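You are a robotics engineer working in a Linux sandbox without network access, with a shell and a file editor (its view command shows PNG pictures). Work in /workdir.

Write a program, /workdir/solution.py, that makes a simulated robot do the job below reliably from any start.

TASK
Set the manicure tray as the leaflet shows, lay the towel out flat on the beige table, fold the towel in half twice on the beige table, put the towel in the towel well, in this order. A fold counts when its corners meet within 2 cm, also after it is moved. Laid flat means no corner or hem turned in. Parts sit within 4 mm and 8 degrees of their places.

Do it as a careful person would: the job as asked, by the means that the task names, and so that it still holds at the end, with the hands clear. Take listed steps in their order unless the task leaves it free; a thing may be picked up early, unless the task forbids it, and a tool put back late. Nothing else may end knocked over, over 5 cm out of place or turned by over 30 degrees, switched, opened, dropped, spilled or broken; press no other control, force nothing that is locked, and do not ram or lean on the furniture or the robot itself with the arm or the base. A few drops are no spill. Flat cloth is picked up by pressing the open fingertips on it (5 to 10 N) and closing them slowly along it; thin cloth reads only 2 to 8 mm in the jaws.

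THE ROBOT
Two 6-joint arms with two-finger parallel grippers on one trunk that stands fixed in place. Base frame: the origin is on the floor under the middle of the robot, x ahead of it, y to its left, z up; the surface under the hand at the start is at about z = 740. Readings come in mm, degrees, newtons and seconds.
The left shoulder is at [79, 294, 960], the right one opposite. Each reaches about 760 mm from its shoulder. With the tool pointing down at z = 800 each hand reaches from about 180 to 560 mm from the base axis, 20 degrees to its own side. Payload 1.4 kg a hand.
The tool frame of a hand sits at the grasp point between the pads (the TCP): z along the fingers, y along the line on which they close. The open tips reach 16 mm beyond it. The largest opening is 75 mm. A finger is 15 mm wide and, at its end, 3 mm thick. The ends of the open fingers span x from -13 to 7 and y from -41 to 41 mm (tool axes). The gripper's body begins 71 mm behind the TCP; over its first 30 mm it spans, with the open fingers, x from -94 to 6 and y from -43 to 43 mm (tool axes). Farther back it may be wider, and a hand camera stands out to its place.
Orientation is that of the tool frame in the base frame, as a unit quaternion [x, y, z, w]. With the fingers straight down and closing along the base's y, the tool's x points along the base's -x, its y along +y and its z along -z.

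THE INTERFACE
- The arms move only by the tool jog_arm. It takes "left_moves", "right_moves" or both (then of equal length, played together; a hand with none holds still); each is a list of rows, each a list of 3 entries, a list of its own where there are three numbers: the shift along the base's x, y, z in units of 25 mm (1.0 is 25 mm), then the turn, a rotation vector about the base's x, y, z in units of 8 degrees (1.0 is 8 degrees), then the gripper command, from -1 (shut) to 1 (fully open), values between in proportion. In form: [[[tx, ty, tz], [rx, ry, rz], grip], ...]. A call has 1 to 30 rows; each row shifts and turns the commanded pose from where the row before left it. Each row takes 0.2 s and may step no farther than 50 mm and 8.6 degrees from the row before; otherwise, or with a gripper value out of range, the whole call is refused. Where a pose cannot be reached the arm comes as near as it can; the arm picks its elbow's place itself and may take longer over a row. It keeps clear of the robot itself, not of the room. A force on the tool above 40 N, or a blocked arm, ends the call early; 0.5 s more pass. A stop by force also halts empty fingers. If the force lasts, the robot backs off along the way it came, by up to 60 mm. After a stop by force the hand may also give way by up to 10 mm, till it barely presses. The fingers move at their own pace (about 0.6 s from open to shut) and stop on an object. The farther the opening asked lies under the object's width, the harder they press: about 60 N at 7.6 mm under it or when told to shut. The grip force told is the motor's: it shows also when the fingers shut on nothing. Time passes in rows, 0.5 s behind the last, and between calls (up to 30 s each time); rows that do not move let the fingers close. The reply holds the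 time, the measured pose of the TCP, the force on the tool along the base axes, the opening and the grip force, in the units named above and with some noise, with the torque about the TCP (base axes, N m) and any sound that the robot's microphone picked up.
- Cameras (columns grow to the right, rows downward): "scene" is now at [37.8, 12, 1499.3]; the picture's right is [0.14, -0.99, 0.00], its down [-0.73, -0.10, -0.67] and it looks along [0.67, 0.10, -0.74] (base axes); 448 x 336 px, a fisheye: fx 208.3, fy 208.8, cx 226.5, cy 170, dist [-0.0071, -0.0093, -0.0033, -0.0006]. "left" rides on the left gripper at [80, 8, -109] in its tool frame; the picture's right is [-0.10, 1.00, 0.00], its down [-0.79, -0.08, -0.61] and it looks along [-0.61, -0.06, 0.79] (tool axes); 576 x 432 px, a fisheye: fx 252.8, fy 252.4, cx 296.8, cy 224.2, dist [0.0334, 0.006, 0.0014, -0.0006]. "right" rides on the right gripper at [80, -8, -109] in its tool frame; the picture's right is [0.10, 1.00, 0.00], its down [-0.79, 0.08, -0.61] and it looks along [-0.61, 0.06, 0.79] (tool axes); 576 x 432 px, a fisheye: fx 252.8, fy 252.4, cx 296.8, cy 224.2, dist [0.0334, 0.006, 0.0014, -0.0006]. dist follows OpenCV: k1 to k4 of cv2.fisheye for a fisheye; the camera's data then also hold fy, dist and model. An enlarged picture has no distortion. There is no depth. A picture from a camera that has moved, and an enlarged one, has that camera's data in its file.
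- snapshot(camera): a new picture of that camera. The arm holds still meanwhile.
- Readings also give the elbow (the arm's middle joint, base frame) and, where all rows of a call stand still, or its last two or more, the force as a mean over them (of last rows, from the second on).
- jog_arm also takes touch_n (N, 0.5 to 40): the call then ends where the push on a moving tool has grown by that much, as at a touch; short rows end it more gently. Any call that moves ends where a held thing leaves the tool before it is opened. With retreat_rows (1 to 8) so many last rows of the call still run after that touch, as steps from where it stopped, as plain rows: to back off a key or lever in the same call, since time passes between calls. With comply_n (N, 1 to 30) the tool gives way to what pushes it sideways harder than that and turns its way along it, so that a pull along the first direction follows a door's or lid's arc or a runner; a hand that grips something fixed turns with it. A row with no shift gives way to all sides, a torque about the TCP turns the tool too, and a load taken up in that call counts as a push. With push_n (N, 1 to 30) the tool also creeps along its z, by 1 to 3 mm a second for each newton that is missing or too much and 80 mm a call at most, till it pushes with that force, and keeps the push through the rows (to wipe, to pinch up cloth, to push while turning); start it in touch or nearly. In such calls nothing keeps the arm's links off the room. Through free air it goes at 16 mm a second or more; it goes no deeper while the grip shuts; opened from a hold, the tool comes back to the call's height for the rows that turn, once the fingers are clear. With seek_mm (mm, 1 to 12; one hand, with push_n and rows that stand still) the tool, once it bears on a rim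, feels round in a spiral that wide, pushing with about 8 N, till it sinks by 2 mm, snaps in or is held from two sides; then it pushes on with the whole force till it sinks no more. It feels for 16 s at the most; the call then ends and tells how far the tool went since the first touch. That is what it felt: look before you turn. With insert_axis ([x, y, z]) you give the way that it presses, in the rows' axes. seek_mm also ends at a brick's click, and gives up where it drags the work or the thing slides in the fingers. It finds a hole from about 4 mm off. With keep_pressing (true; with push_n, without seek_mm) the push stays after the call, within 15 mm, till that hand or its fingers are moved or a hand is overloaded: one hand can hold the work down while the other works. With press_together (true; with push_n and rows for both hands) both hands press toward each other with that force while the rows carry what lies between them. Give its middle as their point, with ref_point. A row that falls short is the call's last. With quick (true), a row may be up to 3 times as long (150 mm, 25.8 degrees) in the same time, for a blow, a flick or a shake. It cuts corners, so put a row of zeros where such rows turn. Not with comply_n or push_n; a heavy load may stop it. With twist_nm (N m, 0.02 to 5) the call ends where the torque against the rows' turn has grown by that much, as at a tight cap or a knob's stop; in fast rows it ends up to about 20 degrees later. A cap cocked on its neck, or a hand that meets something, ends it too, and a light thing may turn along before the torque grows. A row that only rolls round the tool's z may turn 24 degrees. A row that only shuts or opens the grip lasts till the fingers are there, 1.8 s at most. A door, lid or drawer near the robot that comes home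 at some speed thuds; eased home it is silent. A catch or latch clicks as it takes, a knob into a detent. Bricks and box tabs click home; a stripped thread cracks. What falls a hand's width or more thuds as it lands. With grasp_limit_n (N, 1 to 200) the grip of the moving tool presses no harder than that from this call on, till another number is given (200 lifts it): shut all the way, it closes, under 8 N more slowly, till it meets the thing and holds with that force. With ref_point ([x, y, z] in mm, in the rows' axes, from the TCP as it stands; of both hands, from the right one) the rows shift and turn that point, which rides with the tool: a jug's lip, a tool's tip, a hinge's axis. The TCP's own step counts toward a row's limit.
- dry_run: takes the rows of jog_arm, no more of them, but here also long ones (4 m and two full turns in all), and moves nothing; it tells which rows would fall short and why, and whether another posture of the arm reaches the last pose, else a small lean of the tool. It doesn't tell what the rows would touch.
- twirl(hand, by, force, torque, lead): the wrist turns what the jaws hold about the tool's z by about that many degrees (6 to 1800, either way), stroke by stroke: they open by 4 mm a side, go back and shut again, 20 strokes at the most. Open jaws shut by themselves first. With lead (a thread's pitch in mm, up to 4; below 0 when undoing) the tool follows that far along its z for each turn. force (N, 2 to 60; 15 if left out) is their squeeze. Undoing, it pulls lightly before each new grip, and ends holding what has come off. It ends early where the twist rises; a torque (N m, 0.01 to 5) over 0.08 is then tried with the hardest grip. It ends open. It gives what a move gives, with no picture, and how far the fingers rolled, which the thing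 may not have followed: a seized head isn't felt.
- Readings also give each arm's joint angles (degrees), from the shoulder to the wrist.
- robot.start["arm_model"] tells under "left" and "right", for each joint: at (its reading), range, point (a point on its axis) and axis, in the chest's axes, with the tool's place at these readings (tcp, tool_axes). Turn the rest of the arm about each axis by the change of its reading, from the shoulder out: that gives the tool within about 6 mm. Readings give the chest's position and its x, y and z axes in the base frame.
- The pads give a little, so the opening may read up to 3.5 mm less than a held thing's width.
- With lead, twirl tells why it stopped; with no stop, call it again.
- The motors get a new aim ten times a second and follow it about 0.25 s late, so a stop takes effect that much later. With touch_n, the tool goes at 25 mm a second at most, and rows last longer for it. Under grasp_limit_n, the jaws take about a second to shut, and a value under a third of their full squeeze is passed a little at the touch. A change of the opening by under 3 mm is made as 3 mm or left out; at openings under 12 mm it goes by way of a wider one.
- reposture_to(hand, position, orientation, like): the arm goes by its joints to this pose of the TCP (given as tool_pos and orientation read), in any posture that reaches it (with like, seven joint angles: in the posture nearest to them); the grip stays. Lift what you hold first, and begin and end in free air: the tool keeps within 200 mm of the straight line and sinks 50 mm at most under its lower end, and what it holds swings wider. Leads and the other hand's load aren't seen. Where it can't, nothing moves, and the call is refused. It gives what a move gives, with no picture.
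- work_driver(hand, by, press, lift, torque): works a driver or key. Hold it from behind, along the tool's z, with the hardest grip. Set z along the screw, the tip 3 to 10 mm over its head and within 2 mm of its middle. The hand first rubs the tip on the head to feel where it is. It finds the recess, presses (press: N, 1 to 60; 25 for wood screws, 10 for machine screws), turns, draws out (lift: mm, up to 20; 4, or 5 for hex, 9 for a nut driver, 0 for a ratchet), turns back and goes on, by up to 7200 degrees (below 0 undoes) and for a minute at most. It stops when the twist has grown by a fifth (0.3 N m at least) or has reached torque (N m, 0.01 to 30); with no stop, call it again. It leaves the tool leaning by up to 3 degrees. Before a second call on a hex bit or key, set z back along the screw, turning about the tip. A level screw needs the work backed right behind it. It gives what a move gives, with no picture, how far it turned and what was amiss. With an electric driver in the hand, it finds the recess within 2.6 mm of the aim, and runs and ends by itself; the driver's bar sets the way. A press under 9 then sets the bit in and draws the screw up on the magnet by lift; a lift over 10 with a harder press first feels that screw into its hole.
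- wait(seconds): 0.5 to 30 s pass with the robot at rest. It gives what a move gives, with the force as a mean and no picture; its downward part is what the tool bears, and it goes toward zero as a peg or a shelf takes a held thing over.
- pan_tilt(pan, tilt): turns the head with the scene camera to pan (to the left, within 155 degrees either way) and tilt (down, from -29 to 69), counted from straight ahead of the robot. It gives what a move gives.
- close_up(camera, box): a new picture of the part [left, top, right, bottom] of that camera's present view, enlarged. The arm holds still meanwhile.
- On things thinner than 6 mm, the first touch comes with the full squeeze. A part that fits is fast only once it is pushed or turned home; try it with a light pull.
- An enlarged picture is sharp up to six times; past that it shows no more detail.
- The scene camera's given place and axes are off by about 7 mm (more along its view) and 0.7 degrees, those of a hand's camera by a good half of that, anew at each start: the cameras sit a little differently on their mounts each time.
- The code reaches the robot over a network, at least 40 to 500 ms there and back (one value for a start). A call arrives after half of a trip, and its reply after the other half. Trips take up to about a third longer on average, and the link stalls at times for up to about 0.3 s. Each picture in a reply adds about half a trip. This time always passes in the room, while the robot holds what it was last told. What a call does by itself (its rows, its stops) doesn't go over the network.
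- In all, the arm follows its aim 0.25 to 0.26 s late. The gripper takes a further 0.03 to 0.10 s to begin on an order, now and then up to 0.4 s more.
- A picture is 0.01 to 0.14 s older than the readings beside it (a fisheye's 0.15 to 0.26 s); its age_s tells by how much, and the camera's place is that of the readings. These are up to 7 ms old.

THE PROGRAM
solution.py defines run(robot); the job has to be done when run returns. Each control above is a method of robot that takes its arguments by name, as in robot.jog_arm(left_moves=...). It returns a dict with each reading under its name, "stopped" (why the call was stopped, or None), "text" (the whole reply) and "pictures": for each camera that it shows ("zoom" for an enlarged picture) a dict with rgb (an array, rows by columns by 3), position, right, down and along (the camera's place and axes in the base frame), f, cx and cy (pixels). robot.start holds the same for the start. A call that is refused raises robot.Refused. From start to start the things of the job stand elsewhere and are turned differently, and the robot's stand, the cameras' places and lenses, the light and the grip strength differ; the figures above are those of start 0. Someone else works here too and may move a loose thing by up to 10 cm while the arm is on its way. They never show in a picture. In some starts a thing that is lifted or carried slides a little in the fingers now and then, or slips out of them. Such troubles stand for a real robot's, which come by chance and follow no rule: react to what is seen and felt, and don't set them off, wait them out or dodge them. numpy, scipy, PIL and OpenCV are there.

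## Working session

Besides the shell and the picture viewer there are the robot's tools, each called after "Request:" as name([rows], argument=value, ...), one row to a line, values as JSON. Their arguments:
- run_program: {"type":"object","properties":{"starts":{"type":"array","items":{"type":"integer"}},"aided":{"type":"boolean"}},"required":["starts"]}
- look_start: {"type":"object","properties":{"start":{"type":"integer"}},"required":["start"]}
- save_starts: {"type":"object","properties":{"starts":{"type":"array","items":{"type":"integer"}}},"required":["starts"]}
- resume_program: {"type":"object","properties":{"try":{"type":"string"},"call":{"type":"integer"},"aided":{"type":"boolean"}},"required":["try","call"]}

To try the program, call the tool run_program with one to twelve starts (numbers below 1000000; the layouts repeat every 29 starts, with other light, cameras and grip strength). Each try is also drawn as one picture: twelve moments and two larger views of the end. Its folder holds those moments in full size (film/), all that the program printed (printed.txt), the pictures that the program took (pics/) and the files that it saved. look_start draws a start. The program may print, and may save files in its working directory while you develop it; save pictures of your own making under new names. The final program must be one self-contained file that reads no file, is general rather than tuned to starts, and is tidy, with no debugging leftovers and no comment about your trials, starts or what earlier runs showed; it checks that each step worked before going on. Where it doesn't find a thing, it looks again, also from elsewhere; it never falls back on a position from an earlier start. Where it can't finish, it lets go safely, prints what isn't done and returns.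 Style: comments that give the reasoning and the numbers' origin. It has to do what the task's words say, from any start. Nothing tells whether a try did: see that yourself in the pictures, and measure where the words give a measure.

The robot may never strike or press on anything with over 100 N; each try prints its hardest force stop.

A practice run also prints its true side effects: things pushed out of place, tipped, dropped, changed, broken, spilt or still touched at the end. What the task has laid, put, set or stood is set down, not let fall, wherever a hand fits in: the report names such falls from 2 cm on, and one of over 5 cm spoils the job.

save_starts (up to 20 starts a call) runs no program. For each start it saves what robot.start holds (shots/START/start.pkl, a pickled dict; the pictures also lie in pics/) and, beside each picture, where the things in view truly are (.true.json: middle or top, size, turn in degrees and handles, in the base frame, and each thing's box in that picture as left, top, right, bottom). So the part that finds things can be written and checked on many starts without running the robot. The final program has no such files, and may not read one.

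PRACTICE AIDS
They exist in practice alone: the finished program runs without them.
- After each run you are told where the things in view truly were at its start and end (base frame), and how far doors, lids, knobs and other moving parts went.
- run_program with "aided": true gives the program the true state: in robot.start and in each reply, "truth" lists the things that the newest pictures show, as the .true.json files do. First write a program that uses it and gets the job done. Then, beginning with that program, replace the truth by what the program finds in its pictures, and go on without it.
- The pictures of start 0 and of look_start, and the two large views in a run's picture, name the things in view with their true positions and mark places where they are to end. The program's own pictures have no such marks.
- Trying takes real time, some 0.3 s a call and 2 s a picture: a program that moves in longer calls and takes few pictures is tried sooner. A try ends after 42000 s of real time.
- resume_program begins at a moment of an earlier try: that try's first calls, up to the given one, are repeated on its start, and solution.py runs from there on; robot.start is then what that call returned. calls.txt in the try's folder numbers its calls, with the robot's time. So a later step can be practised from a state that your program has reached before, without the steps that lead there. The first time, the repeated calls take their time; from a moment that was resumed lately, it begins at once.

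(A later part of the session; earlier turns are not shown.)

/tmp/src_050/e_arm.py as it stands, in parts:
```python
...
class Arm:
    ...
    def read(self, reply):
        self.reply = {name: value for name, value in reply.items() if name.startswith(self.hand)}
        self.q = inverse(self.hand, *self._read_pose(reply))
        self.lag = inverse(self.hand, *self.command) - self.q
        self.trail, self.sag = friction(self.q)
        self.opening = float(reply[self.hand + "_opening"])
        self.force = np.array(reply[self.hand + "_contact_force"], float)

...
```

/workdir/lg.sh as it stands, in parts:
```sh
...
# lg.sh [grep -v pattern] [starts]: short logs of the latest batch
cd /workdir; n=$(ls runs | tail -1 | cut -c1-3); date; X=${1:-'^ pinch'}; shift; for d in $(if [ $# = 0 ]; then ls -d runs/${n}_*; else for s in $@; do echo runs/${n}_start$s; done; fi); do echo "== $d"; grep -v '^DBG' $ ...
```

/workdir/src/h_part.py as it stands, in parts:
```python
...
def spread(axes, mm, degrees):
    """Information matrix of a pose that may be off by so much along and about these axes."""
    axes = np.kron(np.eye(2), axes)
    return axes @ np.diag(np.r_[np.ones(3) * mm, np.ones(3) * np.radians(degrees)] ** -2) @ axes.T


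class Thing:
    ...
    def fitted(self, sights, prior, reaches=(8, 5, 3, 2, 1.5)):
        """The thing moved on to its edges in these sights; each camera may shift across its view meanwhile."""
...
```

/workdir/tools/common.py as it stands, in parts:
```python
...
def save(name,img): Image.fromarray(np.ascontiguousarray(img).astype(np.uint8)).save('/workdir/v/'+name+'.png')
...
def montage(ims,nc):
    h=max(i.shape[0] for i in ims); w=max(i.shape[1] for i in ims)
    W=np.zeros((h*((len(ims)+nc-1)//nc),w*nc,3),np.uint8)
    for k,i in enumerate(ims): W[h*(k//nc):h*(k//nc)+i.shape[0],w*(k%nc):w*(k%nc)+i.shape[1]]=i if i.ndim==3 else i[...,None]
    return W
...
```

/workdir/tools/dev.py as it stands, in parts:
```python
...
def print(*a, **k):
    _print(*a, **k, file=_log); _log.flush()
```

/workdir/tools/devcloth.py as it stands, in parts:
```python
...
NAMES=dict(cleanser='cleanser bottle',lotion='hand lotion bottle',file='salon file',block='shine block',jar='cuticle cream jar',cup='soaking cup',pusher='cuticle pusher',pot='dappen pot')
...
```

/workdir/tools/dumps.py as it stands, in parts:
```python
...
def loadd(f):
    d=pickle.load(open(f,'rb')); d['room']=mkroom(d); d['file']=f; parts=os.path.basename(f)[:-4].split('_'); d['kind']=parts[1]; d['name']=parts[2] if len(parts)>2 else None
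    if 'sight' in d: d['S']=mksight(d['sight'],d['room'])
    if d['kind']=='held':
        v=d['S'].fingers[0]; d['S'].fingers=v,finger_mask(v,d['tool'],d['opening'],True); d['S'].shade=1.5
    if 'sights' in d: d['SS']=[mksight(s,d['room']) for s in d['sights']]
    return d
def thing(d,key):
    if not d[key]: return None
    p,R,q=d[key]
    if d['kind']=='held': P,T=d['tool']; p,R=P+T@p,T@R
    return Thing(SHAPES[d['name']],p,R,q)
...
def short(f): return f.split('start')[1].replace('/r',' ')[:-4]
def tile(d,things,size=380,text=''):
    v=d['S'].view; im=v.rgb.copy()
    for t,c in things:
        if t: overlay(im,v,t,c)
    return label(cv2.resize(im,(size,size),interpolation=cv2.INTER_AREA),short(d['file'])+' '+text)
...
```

Request:
run_program(starts=[0,1,3,4,6,7,8,9,12,13,25,27], aided=true)

```text
start 0: the program ran to its end; ended at 698 s after 670 calls; force stops 0; side effects: none; picture: runs/051_start0/film.png
truly, at the start (base frame, mm): manicure tray middle [425.0, 16.0, 752.0], turned -89.0 degrees; hand lotion bottle middle [605.0, -326.0, 768.0], turned -117.0 degrees; cleanser bottle middle [430.0, -504.0, 782.0], turned 74.0 degrees; shine block middle [542.0, -382.0, 782.0], turned 152.0 degrees; salon file middle [522.0, -215.0, 805.0], turned -90.0 degrees; soaking cup middle [308.0, -430.0, 761.0], turned -95.0 degrees; cuticle cream jar middle [244.0, -225.0, 766.0], turned -176.0 degrees; dappen pot middle [470.0, -406.0, 758.0], turned 161.0 degrees; cuticle pusher middle [375.0, -295.0, 806.0], turned -90.0 degrees; towel middle [410.0, 228.0, 764.0], its own corners [[500.0, 294.0, 744.0], [417.0, 238.0, 743.0], [254.0, 177.0, 750.0], [454.0, 303.0, 762.0]], 28% lying open; beige table top [627.0, -390.0, 740.0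], turned -90.0 degrees; towel well top [363.0, 15.0, 746.0], turned -89.0 degrees; manicure board middle [410.0, -255.0, 754.0], turned -90.0 degrees
truly, at the end (base frame, mm): manicure tray middle [426.0, 16.0, 752.0], turned -89.0 degrees; hand lotion bottle middle [546.0, 99.0, 795.0], turned -140.0 degrees; cleanser bottle middle [547.0, 34.0, 788.0], turned -167.0 degrees; shine block middle [547.0, -21.0, 788.0], turned 91.0 degrees; salon file middle [548.0, -73.0, 801.0], turned -90.0 degrees; soaking cup middle [483.0, 92.0, 767.0], turned -20.0 degrees; cuticle cream jar middle [481.0, 24.0, 776.0], turned -3.0 degrees; dappen pot middle [486.0, -30.0, 764.0], turned 147.0 degrees; cuticle pusher middle [487.0, -77.0, 802.0], turned 0.0 degrees; towel middle [410.0, 228.0, 764.0], its own corners [[500.0, 294.0, 744.0], [417.0, 238.0, 743.0], [254.0, 177.0, 750.0], [454.0, 303.0, 762.0]], 28% lying open; beige table top [627.0, -390.0, 740.0], turned -90.0 degrees; towel well top [364.0, 15.0, 746.0], turned -89.0 degrees

start 1: the program ran to its end; ended at 620 s after 512 calls; force stops 0; side effects: none; picture: runs/051_start1/film.png
truly, at the start (base frame, mm): manicure tray middle [385.0, -49.0, 752.0], turned -91.0 degrees; hand lotion bottle middle [468.0, -427.0, 758.0], turned 4.0 degrees; cleanser bottle middle [348.0, -471.0, 782.0], turned -127.0 degrees; shine block middle [304.0, -408.0, 782.0], turned -79.0 degrees; salon file middle [524.0, -246.0, 805.0], turned -88.0 degrees; soaking cup middle [529.0, -316.0, 769.0], turned 127.0 degrees; cuticle cream jar middle [515.0, -491.0, 762.0], turned 22.0 degrees; dappen pot middle [458.0, -296.0, 766.0], turned -3.0 degrees; cuticle pusher middle [379.0, -332.0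, 806.0], turned -88.0 degrees; towel middle [475.0, 195.0, 764.0], its own corners [[572.0, 256.0, 744.0], [485.0, 208.0, 743.0], [319.0, 156.0, 749.0], [517.0, 267.0, 763.0]], 25% lying open; beige table top [627.0, -440.0, 740.0], turned -90.0 degrees; towel well top [324.0, -47.0, 746.0], turned -91.0 degrees; manicure board middle [413.0, -290.0, 754.0], turned -88.0 degrees
truly, at the end (base frame, mm): manicure tray middle [386.0, -49.0, 752.0], turned -91.0 degrees; hand lotion bottle middle [509.0, 30.0, 795.0], turned 63.0 degrees; cleanser bottle middle [508.0, -34.0, 788.0], turned 23.0 degrees; shine block middle [507.0, -90.0, 788.0], turned -1.0 degrees; salon file middle [505.0, -142.0, 801.0], turned -92.0 degrees; soaking cup middle [446.0, 25.0, 767.0], turned 141.0 degrees; cuticle cream jar middle [445.0, -41.0, 768.0], turned 95.0 degrees; dappen pot middle [445.0, -96.0, 764.0], turned 95.0 degrees; cuticle pusher middle [443.0, -144.0, 802.0], turned 1.0 degrees; towel middle [475.0, 195.0, 764.0], its own corners [[572.0, 256.0, 744.0], [485.0, 208.0, 743.0], [319.0, 156.0, 749.0], [517.0, 267.0, 763.0]], 25% lying open; beige table top [627.0, -440.0, 740.0], turned -90.0 degrees; towel well top [324.0, -47.0, 746.0], turned -91.0 degrees

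start 3: the program ran to its end; ended at 591 s after 571 calls; force stops 0; side effects: none; picture: runs/051_start3/film.png
truly, at the start (base frame, mm): manicure tray middle [488.0, -43.0, 752.0], turned -84.0 degrees; hand lotion bottle middle [423.0, -278.0, 797.0], turned 151.0 degrees; cleanser bottle middle [356.0, -348.0, 790.0], turned -85.0 degrees; shine block middle [517.0, -322.0, 790.0], turned -95.0 degrees; salon file middle [573.0, -265.0, 805.0], turned -90.0 degrees; soaking cup middle [524.0, -560.0, 761.0], turned -2.0 degrees; cuticle cream jar middle [588.0, -424.0, 762.0], turned 129.0 degrees; dappen pot middle [270.0, -370.0, 754.0], turned 82.0 degrees; cuticle pusher middle [425.0, -345.0, 806.0], turned -90.0 degrees; towel middle [472.0, 150.0, 766.0], its own corners [[540.0, 233.0, 743.0], [466.0, 158.0, 743.0], [331.0, 70.0, 764.0], [493.0, 233.0, 763.0]], 26% lying open; beige table top [677.0, -440.0, 740.0], turned -90.0 degrees; towel well top [427.0, -49.0, 746.0], turned -84.0 degrees; manicure board middle [460.0, -305.0, 754.0], turned -90.0 degrees
truly, at the end (base frame, mm): manicure tray middle [488.0, -43.0, 752.0], turned -84.0 degrees; hand lotion bottle middle [601.0, 50.0, 795.0], turned -131.0 degrees; cleanser bottle middle [608.0, -14.0, 788.0], turned 24.0 degrees; shine block middle [613.0, -68.0, 788.0], turned -84.0 degrees; salon file middle [623.0, -121.0, 801.0], turned -84.0 degrees; soaking cup middle [541.0, 39.0, 767.0], turned 32.0 degrees; cuticle cream jar middle [547.0, -28.0, 768.0], turned 178.0 degrees; dappen pot middle [270.0, -370.0, 754.0], turned 82.0 degrees; cuticle pusher middle [558.0, -131.0, 802.0], turned -57.0 degrees; towel middle [472.0, 150.0, 766.0], its own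 corners [[540.0, 233.0, 743.0], [466.0, 158.0, 743.0], [331.0, 70.0, 764.0], [493.0, 233.0, 763.0]], 26% lying open; beige table top [677.0, -440.0, 740.0], turned -90.0 degrees; towel well top [427.0, -49.0, 746.0], turned -84.0 degrees

start 4: the program ran to its end; ended at 1233 s after 1096 calls; force stops 0; side effects: set jar is still touched; picture: runs/051_start4/film.png
truly, at the start (base frame, mm): manicure tray middle [420.0, 2.0, 752.0], turned 10.0 degrees; hand lotion bottle middle [451.0, -221.0, 797.0], turned -139.0 degrees; cleanser bottle middle [594.0, -242.0, 782.0], turned 164.0 degrees; shine block middle [661.0, -406.0, 782.0], turned 22.0 degrees; salon file middle [523.0, -215.0, 805.0], turned -90.0 degrees; soaking cup middle [275.0, -407.0, 761.0], turned 89.0 degrees; cuticle cream jar middle [233.0, -214.0, 762.0], turned 139.0 degrees; dappen pot middle [445.0, -460.0, 758.0], turned -32.0 degrees; cuticle pusher middle [375.0, -295.0, 806.0], turned -90.0 degrees; towel middle [439.0, 218.0, 766.0], its own corners [[526.0, 285.0, 743.0], [445.0, 223.0, 743.0], [290.0, 164.0, 743.0], [474.0, 290.0, 749.0]], 25% lying open; beige table top [627.0, -390.0, 740.0], turned -90.0 degrees; towel well top [431.0, -59.0, 746.0], turned 10.0 degrees; manicure board middle [410.0, -255.0, 754.0], turned -90.0 degrees
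truly, at the end (base frame, mm): manicure tray middle [420.0, 2.0, 752.0], turned 10.0 degrees; hand lotion bottle middle [318.0, 108.0, 795.0], turned -54.0 degrees; cleanser bottle middle [381.0, 119.0, 788.0], turned 174.0 degrees; shine block middle [437.0, 129.0, 788.0], turned 98.0 degrees; salon file middle [487.0, 138.0, 801.0], turned 10.0 degrees; soaking cup middle [334.0, 48.0, 767.0], turned -94.0 degrees; cuticle cream jar middle [282.0, -300.0, 1241.0], turned -68.0 degrees; dappen pot middle [445.0, -460.0, 758.0], turned -32.0 degrees; cuticle pusher middle [376.0, -295.0, 806.0], turned -90.0 degrees; towel middle [439.0, 218.0, 766.0], its own corners [[526.0, 285.0, 743.0], [445.0, 223.0, 743.0], [290.0, 164.0, 743.0], [474.0, 290.0, 749.0]], 25% lying open; beige table top [627.0, -390.0, 740.0], turned -90.0 degrees; towel well top [431.0, -59.0, 746.0], turned 10.0 degrees

start 6: the program ran to its end; ended at 1158 s after 927 calls; force stops 0; side effects: none; picture: runs/051_start6/film.png
truly, at the start (base frame, mm): manicure tray middle [431.0, 30.0, 752.0], turned 102.0 degrees; hand lotion bottle middle [304.0, -271.0, 797.0], turned 25.0 degrees; cleanser bottle middle [562.0, -380.0, 782.0], turned -133.0 degrees; shine block middle [380.0, -383.0, 782.0], turned 25.0 degrees; salon file middle [523.0, -215.0, 805.0], turned -90.0 degrees; soaking cup middle [451.0, -374.0, 761.0], turned -165.0 degrees; cuticle cream jar middle [233.0, -209.0, 762.0], turned 113.0 degrees; dappen pot middle [447.0, -245.0, 766.0], turned -103.0 degrees; cuticle pusher middle [375.0, -295.0, 806.0], turned -90.0 degrees; towel middle [398.0, 211.0, 764.0], its own corners [[484.0, 286.0, 744.0], [406.0, 224.0, 743.0], [254.0,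 142.0, 747.0], [420.0, 285.0, 755.0]], 23% lying open; beige table top [628.0, -390.0, 740.0], turned -90.0 degrees; towel well top [492.0, 42.0, 746.0], turned 102.0 degrees; manicure board middle [410.0, -255.0, 754.0], turned -90.0 degrees
truly, at the end (base frame, mm): manicure tray middle [432.0, 30.0, 752.0], turned 102.0 degrees; hand lotion bottle middle [329.0, -76.0, 795.0], turned 76.0 degrees; cleanser bottle middle [316.0, -13.0, 788.0], turned -18.0 degrees; shine block middle [302.0, 74.0, 776.0], turned 75.0 degrees; salon file middle [519.0, -219.0, 776.0], turned -47.0 degrees; soaking cup middle [387.0, -58.0, 767.0], turned -139.0 degrees; cuticle cream jar middle [375.0, 8.0, 768.0], turned -177.0 degrees; dappen pot middle [364.0, 63.0, 764.0], turned 40.0 degrees; cuticle pusher middle [354.0, 110.0, 802.0], turned -35.0 degrees; towel middle [398.0, 211.0, 764.0], its own corners [[484.0, 286.0, 744.0], [406.0, 224.0, 743.0], [254.0, 142.0, 747.0], [420.0, 285.0, 755.0]], 23% lying open; beige table top [628.0, -390.0, 740.0], turned -90.0 degrees; towel well top [492.0, 42.0, 746.0], turned 102.0 degrees

start 7: the program ran to its end; ended at 689 s after 475 calls; force stops 0; side effects: none; picture: runs/051_start7/film.png
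truly, at the start (base frame, mm): manicure tray middle [424.0, 35.0, 752.0], turned -157.0 degrees; hand lotion bottle middle [531.0, -418.0, 789.0], turned 126.0 degrees; cleanser bottle middle [388.0, -378.0, 755.0], turned 1.0 degrees; shine block middle [341.0, -256.0, 790.0], turned 56.0 degrees; salon file middle [523.0, -215.0, 805.0], turned -90.0 degrees; soaking cup middle [272.0, -341.0, 766.0], turned -170.0 degrees; cuticle cream jar middle [461.0, -367.0, 762.0], turned -144.0 degrees; dappen pot middle [293.0, -261.0, 766.0], turned -168.0 degrees; cuticle pusher middle [375.0, -295.0, 806.0], turned -90.0 degrees; towel middle [515.0, 238.0, 768.0], its own corners [[599.0, 310.0, 744.0], [519.0, 248.0, 743.0], [372.0, 165.0, 763.0], [547.0, 315.0, 751.0]], 23% lying open; beige table top [627.0, -390.0, 740.0], turned -90.0 degrees; towel well top [400.0, 92.0, 746.0], turned -157.0 degrees; manicure board middle [410.0, -255.0, 754.0], turned -90.0 degrees
truly, at the end (base frame, mm): manicure tray middle [424.0, 35.0, 752.0], turned -157.0 degrees; hand lotion bottle middle [547.0, -47.0, 795.0], turned 145.0 degrees; cleanser bottle middle [487.0, -70.0, 788.0], turned 43.0 degrees; shine block middle [435.0, -92.0, 788.0], turned 113.0 degrees; salon file middle [388.0, -112.0, 801.0], turned -158.0 degrees; soaking cup middle [517.0, 10.0, 767.0], turned -128.0 degrees; cuticle cream jar middle [455.0, -16.0, 768.0], turned 164.0 degrees; dappen pot middle [404.0, -39.0, 764.0], turned -100.0 degrees; cuticle pusher middle [360.0, -57.0, 802.0], turned -8.0 degrees; towel middle [515.0, 238.0, 768.0], its own corners [[599.0, 310.0, 744.0], [519.0, 248.0, 743.0], [372.0, 165.0, 763.0], [547.0, 315.0, 751.0]], 23% lying open; beige table top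 [627.0, -390.0, 740.0], turned -90.0 degrees; towel well top [400.0, 92.0, 746.0], turned -157.0 degrees

start 8: the program ran to its end; ended at 641 s after 576 calls; force stops 0; side effects: none; picture: runs/051_start8/film.png
truly, at the start (base frame, mm): manicure tray middle [437.0, -94.0, 752.0], turned -85.0 degrees; hand lotion bottle middle [365.0, -559.0, 789.0], turned -25.0 degrees; cleanser bottle middle [243.0, -297.0, 782.0], turned -88.0 degrees; shine block middle [412.0, -479.0, 782.0], turned 83.0 degrees; salon file middle [523.0, -315.0, 805.0], turned -90.0 degrees; soaking cup middle [249.0, -414.0, 767.0], turned -48.0 degrees; cuticle cream jar middle [300.0, -313.0, 770.0], turned -90.0 degrees; dappen pot middle [595.0, -360.0, 758.0], turned -163.0 degrees; cuticle pusher middle [375.0, -395.0, 806.0], turned -90.0 degrees; towel middle [478.0, 97.0, 763.0], its own corners [[582.0, 144.0, 746.0], [491.0, 105.0, 742.0], [312.0, 89.0, 752.0], [537.0, 157.0, 776.0]], 26% lying open; beige table top [627.0, -490.0, 740.0], turned -90.0 degrees; towel well top [375.0, -99.0, 746.0], turned -85.0 degrees; manicure board middle [410.0, -355.0, 754.0], turned -90.0 degrees
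truly, at the end (base frame, mm): manicure tray middle [437.0, -94.0, 752.0], turned -85.0 degrees; hand lotion bottle middle [551.0, -3.0, 795.0], turned 39.0 degrees; cleanser bottle middle [557.0, -67.0, 788.0], turned 68.0 degrees; shine block middle [561.0, -122.0, 788.0], turned -176.0 degrees; salon file middle [562.0, -174.0, 801.0], turned -85.0 degrees; soaking cup middle [490.0, -14.0, 767.0], turned 92.0 degrees; cuticle cream jar middle [495.0, -80.0, 768.0], turned 21.0 degrees; dappen pot middle [500.0, -134.0, 764.0], turned -98.0 degrees; cuticle pusher middle [504.0, -183.0, 802.0], turned -145.0 degrees; towel middle [478.0, 97.0, 763.0], its own corners [[582.0, 144.0, 746.0], [491.0, 105.0, 742.0], [312.0, 89.0, 752.0], [537.0, 157.0, 777.0]], 26% lying open; beige table top [627.0, -490.0, 740.0], turned -90.0 degrees; towel well top [375.0, -99.0, 746.0], turned -85.0 degrees

start 9: the program ran to its end; ended at 1288 s after 927 calls; force stops 0; side effects: none; picture: runs/051_start9/film.png
truly, at the start (base frame, mm): manicure tray middle [417.0, -14.0, 752.0], turned -173.0 degrees; hand lotion bottle middle [395.0, -294.0, 797.0], turned 99.0 degrees; cleanser bottle middle [347.0, -363.0, 790.0], turned -162.0 degrees; shine block middle [520.0, -284.0, 790.0], turned 177.0 degrees; salon file middle [595.0, -286.0, 805.0], turned -90.0 degrees; soaking cup middle [456.0, -415.0, 765.0], turned 100.0 degrees; cuticle cream jar middle [285.0, -341.0, 762.0], turned 178.0 degrees; dappen pot middle [636.0, -136.0, 758.0], turned -130.0 degrees; cuticle pusher middle [447.0, -365.0, 806.0], turned -90.0 degrees; towel middle [457.0, 222.0, 764.0], its own corners [[539.0, 299.0, 744.0], [466.0, 230.0, 743.0], [315.0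, 148.0, 749.0], [477.0, 308.0, 747.0]], 26% lying open; beige table top [677.0, -440.0, 740.0], turned -90.0 degrees; towel well top [409.0, 47.0, 746.0], turned -173.0 degrees; manicure board middle [482.0, -325.0, 754.0], turned -90.0 degrees
truly, at the end (base frame, mm): manicure tray middle [418.0, -14.0, 752.0], turned -173.0 degrees; hand lotion bottle middle [515.0, -125.0, 795.0], turned 89.0 degrees; cleanser bottle middle [450.0, -133.0, 788.0], turned -110.0 degrees; shine block middle [395.0, -139.0, 788.0], turned -173.0 degrees; salon file middle [343.0, -143.0, 801.0], turned 7.0 degrees; soaking cup middle [500.0, -65.0, 767.0], turned -116.0 degrees; cuticle cream jar middle [465.0, 50.0, 768.0], turned 57.0 degrees; dappen pot middle [636.0, -136.0, 758.0], turned -130.0 degrees; towel middle [457.0, 222.0, 764.0], its own corners [[539.0, 299.0, 744.0], [466.0, 230.0, 743.0], [315.0, 148.0, 748.0], [477.0, 308.0, 747.0]], 26% lying open; beige table top [677.0, -440.0, 740.0], turned -90.0 degrees; towel well top [410.0, 47.0, 746.0], turned -173.0 degrees

start 12: the program ran to its end; ended at 701 s after 623 calls; force stops 0; side effects: none; picture: runs/051_start12/film.png
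truly, at the start (base frame, mm): manicure tray middle [358.0, -25.0, 752.0], turned -49.0 degrees; hand lotion bottle middle [441.0, -368.0, 797.0], turned -141.0 degrees; cleanser bottle middle [263.0, -489.0, 782.0], turned -69.0 degrees; shine block middle [486.0, -509.0, 782.0], turned 91.0 degrees; salon file middle [473.0, -265.0, 805.0], turned -90.0 degrees; soaking cup middle [255.0, -272.0, 769.0], turned 70.0 degrees; cuticle cream jar middle [293.0, -423.0, 762.0], turned -64.0 degrees; dappen pot middle [537.0, -410.0, 758.0], turned -161.0 degrees; cuticle pusher middle [325.0, -345.0, 806.0], turned -90.0 degrees; towel middle [441.0, 224.0, 764.0], its own corners [[523.0, 302.0, 744.0], [449.0, 236.0, 743.0], [291.0, 167.0, 749.0], [479.0, 302.0, 768.0]], 26% lying open; beige table top [577.0, -440.0, 740.0], turned -90.0 degrees; towel well top [312.0, -66.0, 746.0], turned -49.0 degrees; manicure board middle [360.0, -305.0, 754.0], turned -90.0 degrees
truly, at the end (base frame, mm): manicure tray middle [358.0, -25.0, 752.0], turned -49.0 degrees; hand lotion bottle middle [395.0, 117.0, 795.0], turned -25.0 degrees; cleanser bottle middle [439.0, 68.0, 788.0], turned 122.0 degrees; shine block middle [475.0, 27.0, 788.0], turned 131.0 degrees; salon file middle [511.0, -10.0, 801.0], turned -49.0 degrees; soaking cup middle [353.0, 71.0, 767.0], turned 37.0 degrees; cuticle cream jar middle [397.0, 21.0, 768.0], turned -15.0 degrees; dappen pot middle [434.0, -20.0, 764.0], turned 31.0 degrees; cuticle pusher middle [466.0, -57.0, 802.0], turned -110.0 degrees; towel middle [441.0, 224.0, 764.0], its own corners [[523.0, 302.0, 744.0], [449.0, 236.0, 743.0], [291.0, 167.0, 749.0], [479.0, 302.0, 768.0]], 26% lying open; beige table top [577.0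, -440.0, 740.0], turned -90.0 degrees; towel well top [312.0, -66.0, 746.0], turned -49.0 degrees

start 13: the program ran to its end; ended at 1037 s after 808 calls; force stops 0; side effects: none; picture: runs/051_start13/film.png
truly, at the start (base frame, mm): manicure tray middle [429.0, -88.0, 752.0], turned 179.0 degrees; hand lotion bottle middle [619.0, -229.0, 789.0], turned 171.0 degrees; cleanser bottle middle [653.0, -424.0, 782.0], turned 52.0 degrees; shine block middle [709.0, -484.0, 782.0], turned 43.0 degrees; salon file middle [573.0, -315.0, 805.0], turned -90.0 degrees; soaking cup middle [492.0, -391.0, 769.0], turned -89.0 degrees; cuticle cream jar middle [293.0, -311.0, 766.0], turned -96.0 degrees; dappen pot middle [472.0, -488.0, 758.0], turned -34.0 degrees; cuticle pusher middle [425.0, -395.0, 806.0], turned -90.0 degrees; towel middle [480.0, 211.0, 762.0], its own corners [[578.0, 265.0, 745.0], [489.0, 219.0, 743.0], [322.0, 187.0, 769.0], [538.0, 294.0, 750.0]], 31% lying open; beige table top [677.0, -490.0, 740.0], turned -90.0 degrees; towel well top [430.0, -26.0, 746.0], turned 179.0 degrees; manicure board middle [460.0, -355.0, 754.0], turned -90.0 degrees
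truly, at the end (base frame, mm): manicure tray middle [430.0, -88.0, 752.0], turned 179.0 degrees; hand lotion bottle middle [510.0, -212.0, 795.0], turned -161.0 degrees; cleanser bottle middle [445.0, -210.0, 788.0], turned 51.0 degrees; shine block middle [390.0, -210.0, 788.0], turned 89.0 degrees; salon file middle [337.0, -209.0, 801.0], turned 3.0 degrees; soaking cup middle [504.0, -150.0, 767.0], turned 1.0 degrees; cuticle cream jar middle [484.0, -35.0, 768.0], turned 130.0 degrees; dappen pot middle [383.0, -148.0, 764.0], turned 11.0 degrees; cuticle pusher middle [425.0, -395.0, 806.0], turned -90.0 degrees; towel middle [480.0, 211.0, 762.0], its own corners [[578.0, 265.0, 745.0], [489.0, 219.0, 743.0], [322.0, 187.0, 769.0], [538.0, 294.0, 750.0]], 31% lying open; beige table top [677.0, -490.0, 740.0], turned -90.0 degrees; towel well top [430.0, -26.0, 746.0], turned 179.0 degrees

start 25: the program ran to its end; ended at 684 s after 513 calls; force stops 0; side effects: none; picture: runs/051_start25/film.png
truly, at the start (base frame, mm): manicure tray middle [508.0, -10.0, 752.0], turned -1.0 degrees; hand lotion bottle middle [351.0, -535.0, 789.0], turned 96.0 degrees; cleanser bottle middle [530.0, -276.0, 790.0], turned 29.0 degrees; shine block middle [528.0, -445.0, 752.0], turned 0.0 degrees; salon file middle [573.0, -265.0, 805.0], turned -90.0 degrees; soaking cup middle [312.0, -436.0, 761.0], turned -35.0 degrees; cuticle cream jar middle [379.0, -240.0, 770.0], turned 88.0 degrees; dappen pot middle [612.0, -430.0, 758.0], turned -22.0 degrees; cuticle pusher middle [425.0, -345.0, 806.0], turned -90.0 degrees; towel middle [517.0, 248.0, 763.0], its own corners [[613.0, 309.0, 744.0], [527.0, 258.0, 743.0], [357.0, 207.0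, 747.0], [568.0, 321.0, 763.0]], 29% lying open; beige table top [678.0, -440.0, 740.0], turned -90.0 degrees; towel well top [507.0, -72.0, 746.0], turned -1.0 degrees; manicure board middle [460.0, -305.0, 754.0], turned -90.0 degrees
truly, at the end (base frame, mm): manicure tray middle [508.0, -10.0, 752.0], turned -1.0 degrees; hand lotion bottle middle [429.0, 113.0, 795.0], turned -100.0 degrees; cleanser bottle middle [493.0, 111.0, 788.0], turned 115.0 degrees; shine block middle [548.0, 110.0, 788.0], turned 88.0 degrees; salon file middle [601.0, 110.0, 801.0], turned -1.0 degrees; soaking cup middle [432.0, 51.0, 767.0], turned 127.0 degrees; cuticle cream jar middle [500.0, 50.0, 768.0], turned -139.0 degrees; dappen pot middle [555.0, 49.0, 764.0], turned 6.0 degrees; cuticle pusher middle [604.0, 47.0, 802.0], turned -18.0 degrees; towel middle [517.0, 248.0, 763.0], its own corners [[613.0, 309.0, 744.0], [527.0, 258.0, 743.0], [357.0, 207.0, 747.0], [568.0, 321.0, 763.0]], 29% lying open; beige table top [678.0, -440.0, 740.0], turned -90.0 degrees; towel well top [507.0, -72.0, 746.0], turned -1.0 degrees

start 27: the program ran to its end; ended at 727 s after 703 calls; force stops 0; side effects: none; picture: runs/051_start27/film.png
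truly, at the start (base frame, mm): manicure tray middle [474.0, 87.0, 752.0], turned 167.0 degrees; hand lotion bottle middle [510.0, -317.0, 789.0], turned -122.0 degrees; cleanser bottle middle [662.0, -239.0, 773.0], turned 134.0 degrees; shine block middle [542.0, -227.0, 790.0], turned -79.0 degrees; salon file middle [573.0, -165.0, 805.0], turned -90.0 degrees; soaking cup middle [495.0, -163.0, 769.0], turned 79.0 degrees; cuticle cream jar middle [469.0, -470.0, 762.0], turned -138.0 degrees; dappen pot middle [322.0, -364.0, 758.0], turned -81.0 degrees; cuticle pusher middle [425.0, -245.0, 806.0], turned -90.0 degrees; towel middle [535.0, 285.0, 766.0], its own corners [[618.0, 357.0, 744.0], [541.0, 293.0, 743.0], [395.0, 209.0, 754.0], [563.0, 351.0, 743.0]], 26% lying open; beige table top [677.0, -340.0, 740.0], turned -90.0 degrees; towel well top [488.0, 148.0, 746.0], turned 167.0 degrees; manicure board middle [460.0, -205.0, 754.0], turned -90.0 degrees
truly, at the end (base frame, mm): manicure tray middle [474.0, 87.0, 752.0], turned 167.0 degrees; hand lotion bottle middle [527.0, -50.0, 795.0], turned -89.0 degrees; cleanser bottle middle [579.0, 147.0, 761.0], turned 175.0 degrees; shine block middle [410.0, -22.0, 788.0], turned -13.0 degrees; salon file middle [360.0, -12.0, 801.0], turned -13.0 degrees; soaking cup middle [534.0, 13.0, 767.0], turned 37.0 degrees; cuticle cream jar middle [470.0, 26.0, 768.0], turned -119.0 degrees; dappen pot middle [416.0, 38.0, 764.0], turned -157.0 degrees; cuticle pusher middle [369.0, 49.0, 802.0], turned -41.0 degrees; towel middle [535.0, 285.0, 766.0], its own corners [[618.0, 357.0, 744.0], [541.0, 293.0, 743.0], [395.0, 209.0, 754.0], [563.0, 351.0, 743.0]], 26% lying open; beige table top [677.0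, -340.0, 740.0], turned -90.0 degrees; towel well top [488.0, 148.0, 746.0], turned 167.0 degrees
```

```bash
cd /workdir; cat /tmp/pp.txt; for d in runs/051_*; do echo "== $d"; grep -E "PARTS|^Tray|STOP |EXC|CAP|^left|Error" $d/log.txt | cut -c1-170 | uniq -c | head -14; done
```

```text
 0 lot  44/-45STOP0 cle  12/42  blo  20/30  fil  13/30  cup  11/30  jar L 41/-15 pot  26/52  pus   5/15  cpu 6
 1 lot  60/105STOP90 cle   7/30  blo   7/15  fil  11/15  cup  11/30  jar  17/42  pot  26/52  pus   5/15  cpu 6
 2 lot   9/15  cle   7/15  blo  24/-15STOP0 fil  15/30  cup  11/-0  jar  17/42  pot  18/-0  pus   6/15  cpu 3
 3 lot  13/42  cle  13/42  blo  21/42  fil  38/30  cup  13/30  jar  18/42  pot 114/-45 pus   7/30  cpu 2
 4 lot   7/30  cle  13/15  blo  25/42  fil  31/42  cup  10/30  jar  19/-0  pot  36/42  pus   6/30  cpu 2
 5 lot  11/30  cle   8/-0  blo  12/30  fil  11/15  cup   9/15  jar  41/75 STOP90 pot  26/-15 pus   5/15  cpu 4
 6 lot   5/15  cle  10/15  blo   6/15  fil  10/15  cup   9/15  jar  19/-0  pot  19/-0  pus   5/15  cpu 2
 7 lot   9/30  cle  52/105STOP90 blo  10/30  fil  11/15  cup  28/42  jar  16/42  pot  25/-15 pus   5/15  cpu 6
 8 lot   8/30  cle  31/30  blo  14/42  fil  35/30  cup   8/30  jar  18/42  pot  27/52  pus   6/15  cpu 2
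 9 lot   6/15  cle   7/30  blo   9/30  fil  36/30  cup  12/0   jar  15/-15 pot  28/52  pus   7/15  cpu 2
10 lot  11/30  cle  56/-105STOP90 blo  18/30  fil  34/30  cup  11/30  jar  17/42  pot  26/52  pus   5/15  cpu 6
11 lot   8/15  cle  11/30  blo   7/30  fil  11/15  cup  20/42  jar  16/42  pot  14/-0  pus   5/15  cpu 2
12 lot   7/30  cle   9/30  blo  20/30  fil  34/30  cup  15/30  jar  18/42  pot  22/-0  pus   5/15  cpu 2
13 lot  11/30  cle  15/42  blo NONE fil  36/30  cup  10/15  jar  16/-15 pot  20/-0  pus   6/15  cpu 3
14 lot  13/42  cle   9/30  blo   9/30  fil  11/15  cup   9/30  jar  15/42  pot  25/52  pus   4/15  cpu 2
15 lot  13/42  cle  12/30  blo  14/30  fil  36/30  cup  12/30  jar  15/42  pot  28/52  pus   6/15  cpu 2
16 lot  19/42  cle  70/-45STOP0 blo  19/30  fil  35/30  cup  11/30  jar  17/30  pot  27/52  pus   5/15  cpu 5
17 lot  13/42  cle  14/42  blo  12/30  fil  36/30  cup  16/42  jar  15/42  pot  27/52  pus   6/15  cpu 2
18 lot  10/30  cle   8/30  blo  14/30  fil  11/15  cup   9/30  jar  18/30  pot  26/52  pus   6/15  cpu 2
19 lot  12/42  cle   9/30  blo  17/30  fil  13/15  cup  12/30  jar  16/42  pot  26/52  pus   5/15  cpu 2
20 lot   7/30  cle   9/30  blo  52/75 STOP90 fil  10/15  cup  10/-0  jar  17/30  pot  26/52  pus   4/15  cpu 6
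21 lot  10/30  cle   7/30  blo  15/42  fil  11/15  cup   7/15  jar  19/-15 pot  22/-15 pus   5/15  cpu 2
22 lot  14/42  cle  17/42  blo  23/42  fil  35/30  cup  10/30  jar  16/42  pot  26/52  pus   6/15  cpu 2
23 lot   9/15  cle NONE blo  14/30  fil  10/15  cup   8/15  jar  16/-15 pot  17/-0  pus   5/15  cpu 5
24 lot  15/42  cle   8/30  blo  24/-15 fil  11/30  cup  12/30  jar  17/30  pot  27/52  pus   5/15  cpu 2
25 lot   7/30  cle  45/52  blo  44/-45STOP0 fil NONE cup   9/30  jar  26/42  pot  38/42  pus  12/42  cpu 4
26 lot  14/42  cle  19/42  blo  19/30  fil  35/30  cup   9/30  jar  19/42  pot  27/52  pus   5/15  cpu 2
27 lot   9/30  cle  83/62  blo  12/15  fil  29/42  cup L 37/42  jar  28/15  pot  15/-0  pus   6/15  cpu 3
28 lot  10/30  cle  10/30  blo   9/30  fil  10/-0  cup  10/30  jar  44/-0  pot  27/52  pus   4/15  cpu 2
== runs/051_start0
      1 Tray: no hand can get at the jar
      1 left ['jar']
      1 PARTS t 697 [('jar', [-5.0, -3.0, 8.0], 23)]
== runs/051_start1
      1 left []
      1 PARTS t 618 OK
== runs/051_start12
      1 Tray: the jaws did not close on the jar
      1 left []
      1 PARTS t 700 OK
== runs/051_start13
      1 Tray: the jar does not go down into its place
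      1 CAP
      1 PARTS t 1035 [('jar', [45.0, 113.0, 0.0], 0), ('pusher', [90.0, -249.0, 4.0], 0)]
== runs/051_start25
      1 left []
      1 PARTS t 681 [('block', [-0.0, -1.0, -0.0], 180)]
== runs/051_start27
      1   STOP the arm stopped: stopped in row 1 (right hand): the held thing left the tool; the commanded pose is now the measured one [('left', [-0.0, -46.0, 5.0, -35.0, 0.0, -
      1 Tray: the arm stopped: stopped in row 1 (right hand): the held thing left the tool; the commanded pose is now the measured one
      4 Tray: no hand can get at the cleanser
      1 left ['cleanser']
      1 PARTS t 712 [('cleanser', [110.0, 186.0, -27.0], 90)]
== runs/051_start3
      1 Tray: the file does not go down into its place
      4 Tray: no hand can get at the pot
      1 left ['pot']
      1 PARTS t 575 [('file', [4.0, -1.0, 0.0], 5), ('pot', [-296.0, -274.0, -10.0], 89)]
== runs/051_start4
      3 Tray: the file cannot be set down as it is held
      1 Tray: the jar does not go down into its place
      1 CAP
      1 PARTS t 1232 [('jar', [-118.0, -359.0, 473.0], 92), ('pot', [-11.0, -529.0, -6.0], 0), ('pusher', [-127.0, -372.0, 4.0], 0)]
== runs/051_start6
      2 Tray: the file cannot be set down as it is held
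      3 Tray: no hand can get at the file
      1 CAP
      1 PARTS t 1157 [('block', [-2.0, 32.0, -12.0], 90), ('file', [216.0, -318.0, -25.0], 90)]
== runs/051_start7
      1 left []
      1 PARTS t 686 OK
== runs/051_start8
      1 left []
      1 PARTS t 639 [('file', [-4.0, -1.0, 0.0], 5)]
== runs/051_start9
      1 Tray: the jar does not go down into its place
      1 CAP
      1 PARTS t 1286 [('jar', [32.0, 122.0, 0.0], 0), ('pot', [255.0, -61.0, -6.0], 0), ('pusher', [110.0, -282.0, 4.0], 0)]
```

```bash
cd /workdir; for s in 13 9; do echo "== $s"; awk '/^jar t /{p=1} p' runs/051_start$s/log.txt | sed -E 's/ +/ /g; s/ call [0-9]+//' | cut -c1-80 | head -48 | tr '\n' '|'; echo; done; echo; awk '/^jar t /{p=1} p' runs/051_start0/log.txt | sed -E 's/ +/ /g; s/ call [0-9]+//' | cut -c1-80 | head -24 | tr '\n' '|'; for d in runs/051_*; do echo; echo "== $d"; awk '/^(lotion|cleanser|block|file|cup|jar|pot|pusher) t /{p=($1=="block")} p' $d/log.txt | grep -E "^(block|file)|lower|  in|tipped|grip|held|stands" | sed -E 's/ +/ /g; s/ call [0-9]+//' | cut -c1-60 | head -12 | tr '\n' '|'; done
```

```text
== 13
jar t 381 right cost 16 lean -15 width 42/60 | look [ 2.7 -2.5 1.5] tilt 16 q 0.47| grip 40.3| held op 40.7 foot [-11.5 0.1 -3.2] turn [ 0. -18.6 0. ] | lower P [-0.3 -0. 3.5]| lower P [-0.7 0.2 13.1]| lower P [-0.6 0.7 4.3]| tipped 0.999999999997604 [-1.4 1.9 3.1]| lower P [-0.7 0.6 3.1]| lower P [-0.4 0.8 13.1]| lower P [-0.4 0.1 4.1]| lower P [1.7 2.2 3.2]| lower P [ 3.8 4.1 12.2]| tipped 0.9999999999976036 [-0.9 2.2 3.9]| lower P [-0.3 0.7 3.9]| lower P [-0.2 0.2 13.7]| lower P [-1.1 1.1 5.3]| lower P [-2.7 0.3 2.8]| lower P [-2.7 -0.2 13. ]| tipped 0.9999999999976023 [-1.8 3.3 3.1]| lower P [-1.8 2.9 2.9]| lower P [-1.3 1.3 12.5]| lower P [-0. 0.5 2.7]| lower P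 [-0.8 1.9 11.2]| lower P [3.2 4.2 3.2]| lower P [ 6.5 5.3 12.7]| tipped 0.9999999999976 [-1.3 2.5 3.5]| lower P [-0.2 0.7 3.9]| lower P [-0.7 0.3 13.5]|Tray: the jar does not go down into its place| lower P [-0.2 -0.3 3.6]| lower P [-0.4 -0.1 13.4]| lower P [-0.5 1.5 3.2]| lower P [ 0.5 3.3 12.2]| tipped 0.9999999999975988 [-1.2 2.6 3.3]| lower P [-0.3 0.2 3.1]| lower P [-1.4 1.1 13. ]| lower P [-0.3 -0.1 3.8]| lower P [-0.1 0.6 13.5]| lower P [1. 1.8 5. ]| tipped 0.9999999999975968 [-0.1 1. 4.1]| lower P [-0. 0.3 3.6]| lower P [ 0.1 -0.5 13.4]| lower P [ 0.2 -0.3 4.9]| lower P [-1.4 -0.4 2.9]| lower P [-0.7 -2.1 13.6]| tipped 0.9999999999975935 [-0.4 2. 3.6]| lower P [0.6 0.3 3.3]|
== 9
jar t 672 right cost 16 lean -15 width 42/60 | look [-0.6 -0.4 -0.3] tilt 0 q 0.63| grip 40.6| held op 40.6 foot [-11.9 -0.2 -3.6] turn [ 0. -18.7 0. ] | lower P [-1.4 0.1 2.6]| lower P [-1.3 0.3 11.9]| lower P [-2.1 6.5 1.7]| lower P [-1.1 5. 11.7]| tipped 0.9999999999975814 [-2. 1. 2.6]| lower P [ 0.3 -0.4 2.6]| lower P [-1.6 1.4 12. ]| lower P [-1.1 0.3 2.4]| lower P [-2.4 1.7 11.7]| lower P [1.4 0.4 4. ]| tipped 0.9999999999975865 [-2.2 0.8 2.5]| lower P [ 0. -0.5 2.9]| lower P [-1.1 0.7 12.2]| lower P [-0.5 0.6 3.4]| lower P [-0.8 1.3 12.8]| lower P [-1.8 -1.4 2.6]| lower P [-1.8 -0.7 12.5]| tipped 0.9999999999975848 [-2. 0.7 2.9]| lower P [-0.6 -0.2 3.3]| lower P [-0.8 0.3 12.6]| lower [0.6 1.4 2.9]| lower P [-1. 2.6 10.4]| lower P [-1.2 -0.5 6.3]| tipped 0.9999999999975847 [-2.5 0.6 2.3]| lower P [-0.2 -0.9 2.8]| lower P [-1.8 1.8 12.2]|Tray: the jar does not go down into its place| lower P [-1.1 -0.4 2.4]| lower P [-1.4 0.2 12.2]| lower P [0.9 1.3 3. ]| lower P [-0. 4.5 12.4]| tipped 0.9999999999975849 [-0.6 -0.3 3.1]| lower P [ 1.8 -0.6 3.8]| lower P [-0.4 1.6 12.8]| lower P [-0.5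 0. 3. ]| lower P [-2.1 1.7 12.4]| lower P [1.9 1.7 3.8]| lower P [ 4.3 5.3 12. ]| tipped 0.9999999999975882 [-2. 2.2 3. ]| lower P [ 0.8 -0.3 3.2]| lower P [-1.5 2.9 12.6]| lower P [ 2. -0.9 3.6]| lower P [ 0.7 0.9 13.7]| lower P [-1.8 -0.2 2.5]|

jar t 359 left cost 41 lean -15 width 42/60 | look [-0.4 -0.3 0.6] tilt 17 q 0.47| grip 40.2| held op 40.2 foot [-11.8 0.6 -4.7] turn [ 0.1 -18.9 0. ] | lower [ 0.1 -0.4 2.7]| lower P [-0.8 -0.5 12. ]| lower [ 1.9 -1.6 2.6]| lower P [ 1.7 -3. 11.5]| tipped 0.9999999999975951 [ 1.2 -2.9 3.8]| lower P [ 1. -0.9 3.2]| lower P [ 0.1 -1.4 13.2]| lower P [-0.6 0.2 2.2]| lower P [-1.6 -0.8 11.9]| lower P [ 2.2 -2.4 2.3]| lower P [-1.6 -8.1 4.7]| in [-8.1 -7.2 3.8] 0.0| true jar [-4.9 -2.9 8. ] 23| stands [-2.6 0.2 -0.3] tilt 4.3 q 0.12| found jar [272, -174, -14] tilt 82/23 q 0.15| found jar [-5, 2, 1] tilt 16/23 q 0.27|pot t 521 right cost 15 lean 30 width 31/49 | look [0.6 0.9 0.5] tilt 0 q 0.64| grip 30.0| tray n 59 share 0.48 [-1. 1.2 -1.2]|
== runs/051_start0
block t 193 right cost 14 lean 30 width 25/43 | grip 18.9| tipped 0.9999999999977033 [2.9 1.8 3.9]| lower P [ 0.5 0.6 -0.9]| lower P [0.7 0.3 1. ]| in [1.9 0.5 1.1] 0.0| stands [1.1 0. 1.1] tilt 1.2 q 0.64|
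== runs/051_start1
block t 222 right cost 7 lean 15 width 25/43 | grip 18.5| tipped 0.9999999999979247 [1.5 2.7 2.8]| lower P [0.9 1.3 2.1]| lower [0.3 1.5 2.8]| in [0.6 2.3 0.8] 0.0| stands [0.5 0.3 0.1] tilt 0.3 q 0.73|
== runs/051_start12
block t 263 right cost 21 lean 30 width 25/43 | grip 18.4| held op 18.4 foot [1.1 0. 2.4] turn [-0. 0.3 -0. ] | tipped 0.9999999999976606 [4.1 1.3 3.6]| lower P [ 0.6 -0.8 -5.3]| lower [-0.7 0.8 1.8]| in [0.2 1.3 1.6] 0.0| stands [0.7 1.3 0.4] tilt 1.6 q 0.75|
== runs/051_start13
block t 211 right cost 31 lean 62 width 25/43 STOP0| grip 18.6| held op 18.6 foot [-1.8 -0. 2. ] turn [-0.5 -1.6 -0.3] | lower [-1.7 -0.1 -0.7]| lower [-0.8 -2.5 -1.2]| in [-0.8 -3. -2.3] 0.0|block t 274 right cost 9 lean 15 width 25/43 | grip 18.6| lower [ 0.2 -0.1 1.8]| lower [0.3 0.4 1.3]| in [0.6 0.6 0.3] 0.0| stands [1.2 0.4 0.1] tilt 1.0 q 0.76|
== runs/051_start25
block t 170 right cost 51 lean 62 width 25/43 | grip 17.9| lower [1.3 1.6 2.9]| lower P [1.1 1.5 1.5]| in [1.4 1.9 1. ] 0.0| stands [-0.1 0.7 1.6] tilt 1.0 q 0.47|
== runs/051_start27
block t 82 right cost 11 lean 15 width 25/43 | grip 18.6| tipped 0.99999999999791 [3.1 1.8 2.3]| lower [0.7 1.9 1.8]| lower [0.9 1. 1.1]| in [ 1.8 1.5 -0. ] 0.0| stands [1.9 0.9 0.5] tilt 2.0 q 0.79|
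== runs/051_start3
block t 138 right cost 24 lean 30 width 25/43 | grip 18.0| tipped 0.9999999999976603 [2.4 1.3 3.4]| lower [0.2 0.9 2.5]| lower [1. 1.1 2.8]| in [1.2 1.4 2. ] 0.0| stands [ 0. 0.7 -0.2] tilt 0.1 q 0.76|
== runs/051_start4
block t 257 right cost 26 lean 42 width 25/43 | grip 18.4| held op 18.4 foot [-2.9 0.9 -1.9] turn [-1.1 0.8 -0.7] | tipped 0.9999999999972569 [4.4 3.7 7.6]| lower P [5. 1.4 7.7]| tipped 0.9999999999972704 [3.2 3.9 6.3]| lower P [4.1 1.5 5.9]| lower P [-2.6 -0. 4.8]| tipped 0.9999999999971321 [3.5 3.6 7.3]| lower P [4.4 1.1 6.8]| tipped 0.999999999997045 [0. 2.2 2.5]| lower [0.4 0.3 1.7]|
== runs/051_start6
block t 311 right cost 5 lean 15 width 25/43 | grip 18.0| held op 18.0 foot [0. 0.2 3.8] turn [-0.3 -0.9 -0.3] | tipped -0.9999999999979228 [-2.3 -2.3 -2.8]| lower [-2.4 -0.9 -3.4]| lower [-1.6 -0. 1.1]| held op 18.0 foot [-34.7 0.2 1.5] turn [ 0. -37.4 0.6] | in [-7.7 33.3 8.1] 0.0| held op 18.0 foot [19.4 -0.1 9.5] turn [ 0.5 18.1 0.6] | held op 18.0 foot [9.1 0.1 2.4] turn [-0.4 9.5 -0.2] | tipped -0.9999999999979922 [-2.3 -1.4 -3.9]| lower [-2.5 -1.8 -5. ]|
== runs/051_start7
block t 227 right cost 10 lean 30 width 25/43 | grip 18.4| tipped 0.9999999999976922 [4.5 3.1 7.5]| lower P [2. 2.8 7.2]| tipped 0.9999999999976767 [1.6 2. 4.2]| lower [-0.5 0.9 1.3]| lower [-0.4 0.8 2.1]| in [0.7 1.5 1.3] 0.0| stands [0.2 1.2 1.3] tilt 0.8 q 0.75|
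== runs/051_start8
block t 265 right cost 10 lean 30 width 25/43 | grip 18.3| tipped 0.999999999997641 [-2.9 0.6 -0.6]| lower P [-2.6 -1.5 -3.5]| lower P [-3.1 0.1 2.6]| in [-3.7 0.1 2.9] 0.0| stands [-0.3 0.8 2.6] tilt 1.4 q 0.67|
== runs/051_start9
block t 360 right cost 8 lean 30 width 25/43 | grip 18.7| tipped 0.9999999999975954 [5.3 2.8 7.1]| lower P [3.1 3.6 7.2]| tipped 0.9999999999975515 [4.6 3.1 6.1]| lower P [ 0.1 1.1 -2.4]| lower [0.3 0.5 1.7]| in [1.1 0.9 1.3] 0.0| stands [0.1 0.9 1.2] tilt 0.1 q 0.74|
```

```bash
cd /workdir; cat > /tmp/t.py <<'E'
exec(open('/workdir/tools/dumps.py').read())
np.set_printoptions(precision=2,suppress=True)
ims=[]
for f in sys.argv[1:]:
    d=loadd(f); t=thing(d,'found'); g=thing(d,'guess')
    print(short(f),d['truth'][NAMES[d['name']]]['tilt'],round(g.tilt),round(t.tilt), g.fitted([d['S']],spread(np.eye(3),1,1),(2,1.5)).quality,t.fitted([d['S']],spread(np.eye(3),1,1),(2,1.5)).quality)
    ims.append(tile(d,[(g,(255,0,0)),(t,(0,255,0))],400))
save('m',montage(ims,4))
E
python /tmp/t.py $(for s in 0 13 9 4; do ls runs/051_start$s/r*_held_jar.pkl | head -1; done) $(ls runs/051_start6/r*_held_block.pkl | head -4)
```

```text
0 023_held_jar 16 16 33 0.5211551391259289 0.6944677692292147
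13 022_held_jar 16 17 28 0.5474294840838736 0.7764751888613963
9 027_held_jar 0 1 0 0.6975913081027219 0.7002823284276092
4 064_held_jar 0 1 1 0.6528270900223464 0.6624074754599594
6 011_held_block 0 1 1 0.24516076648964272 0.2529139956391647
6 012_held_block 2 0 1 0.060112009579784596 0.18984267729778112
6 013_held_block 2 1 38 0.07250746193223236 0.6229782135370315
6 014_held_block 2 37 19 0.2706673330379639 0.29094132984543025
```

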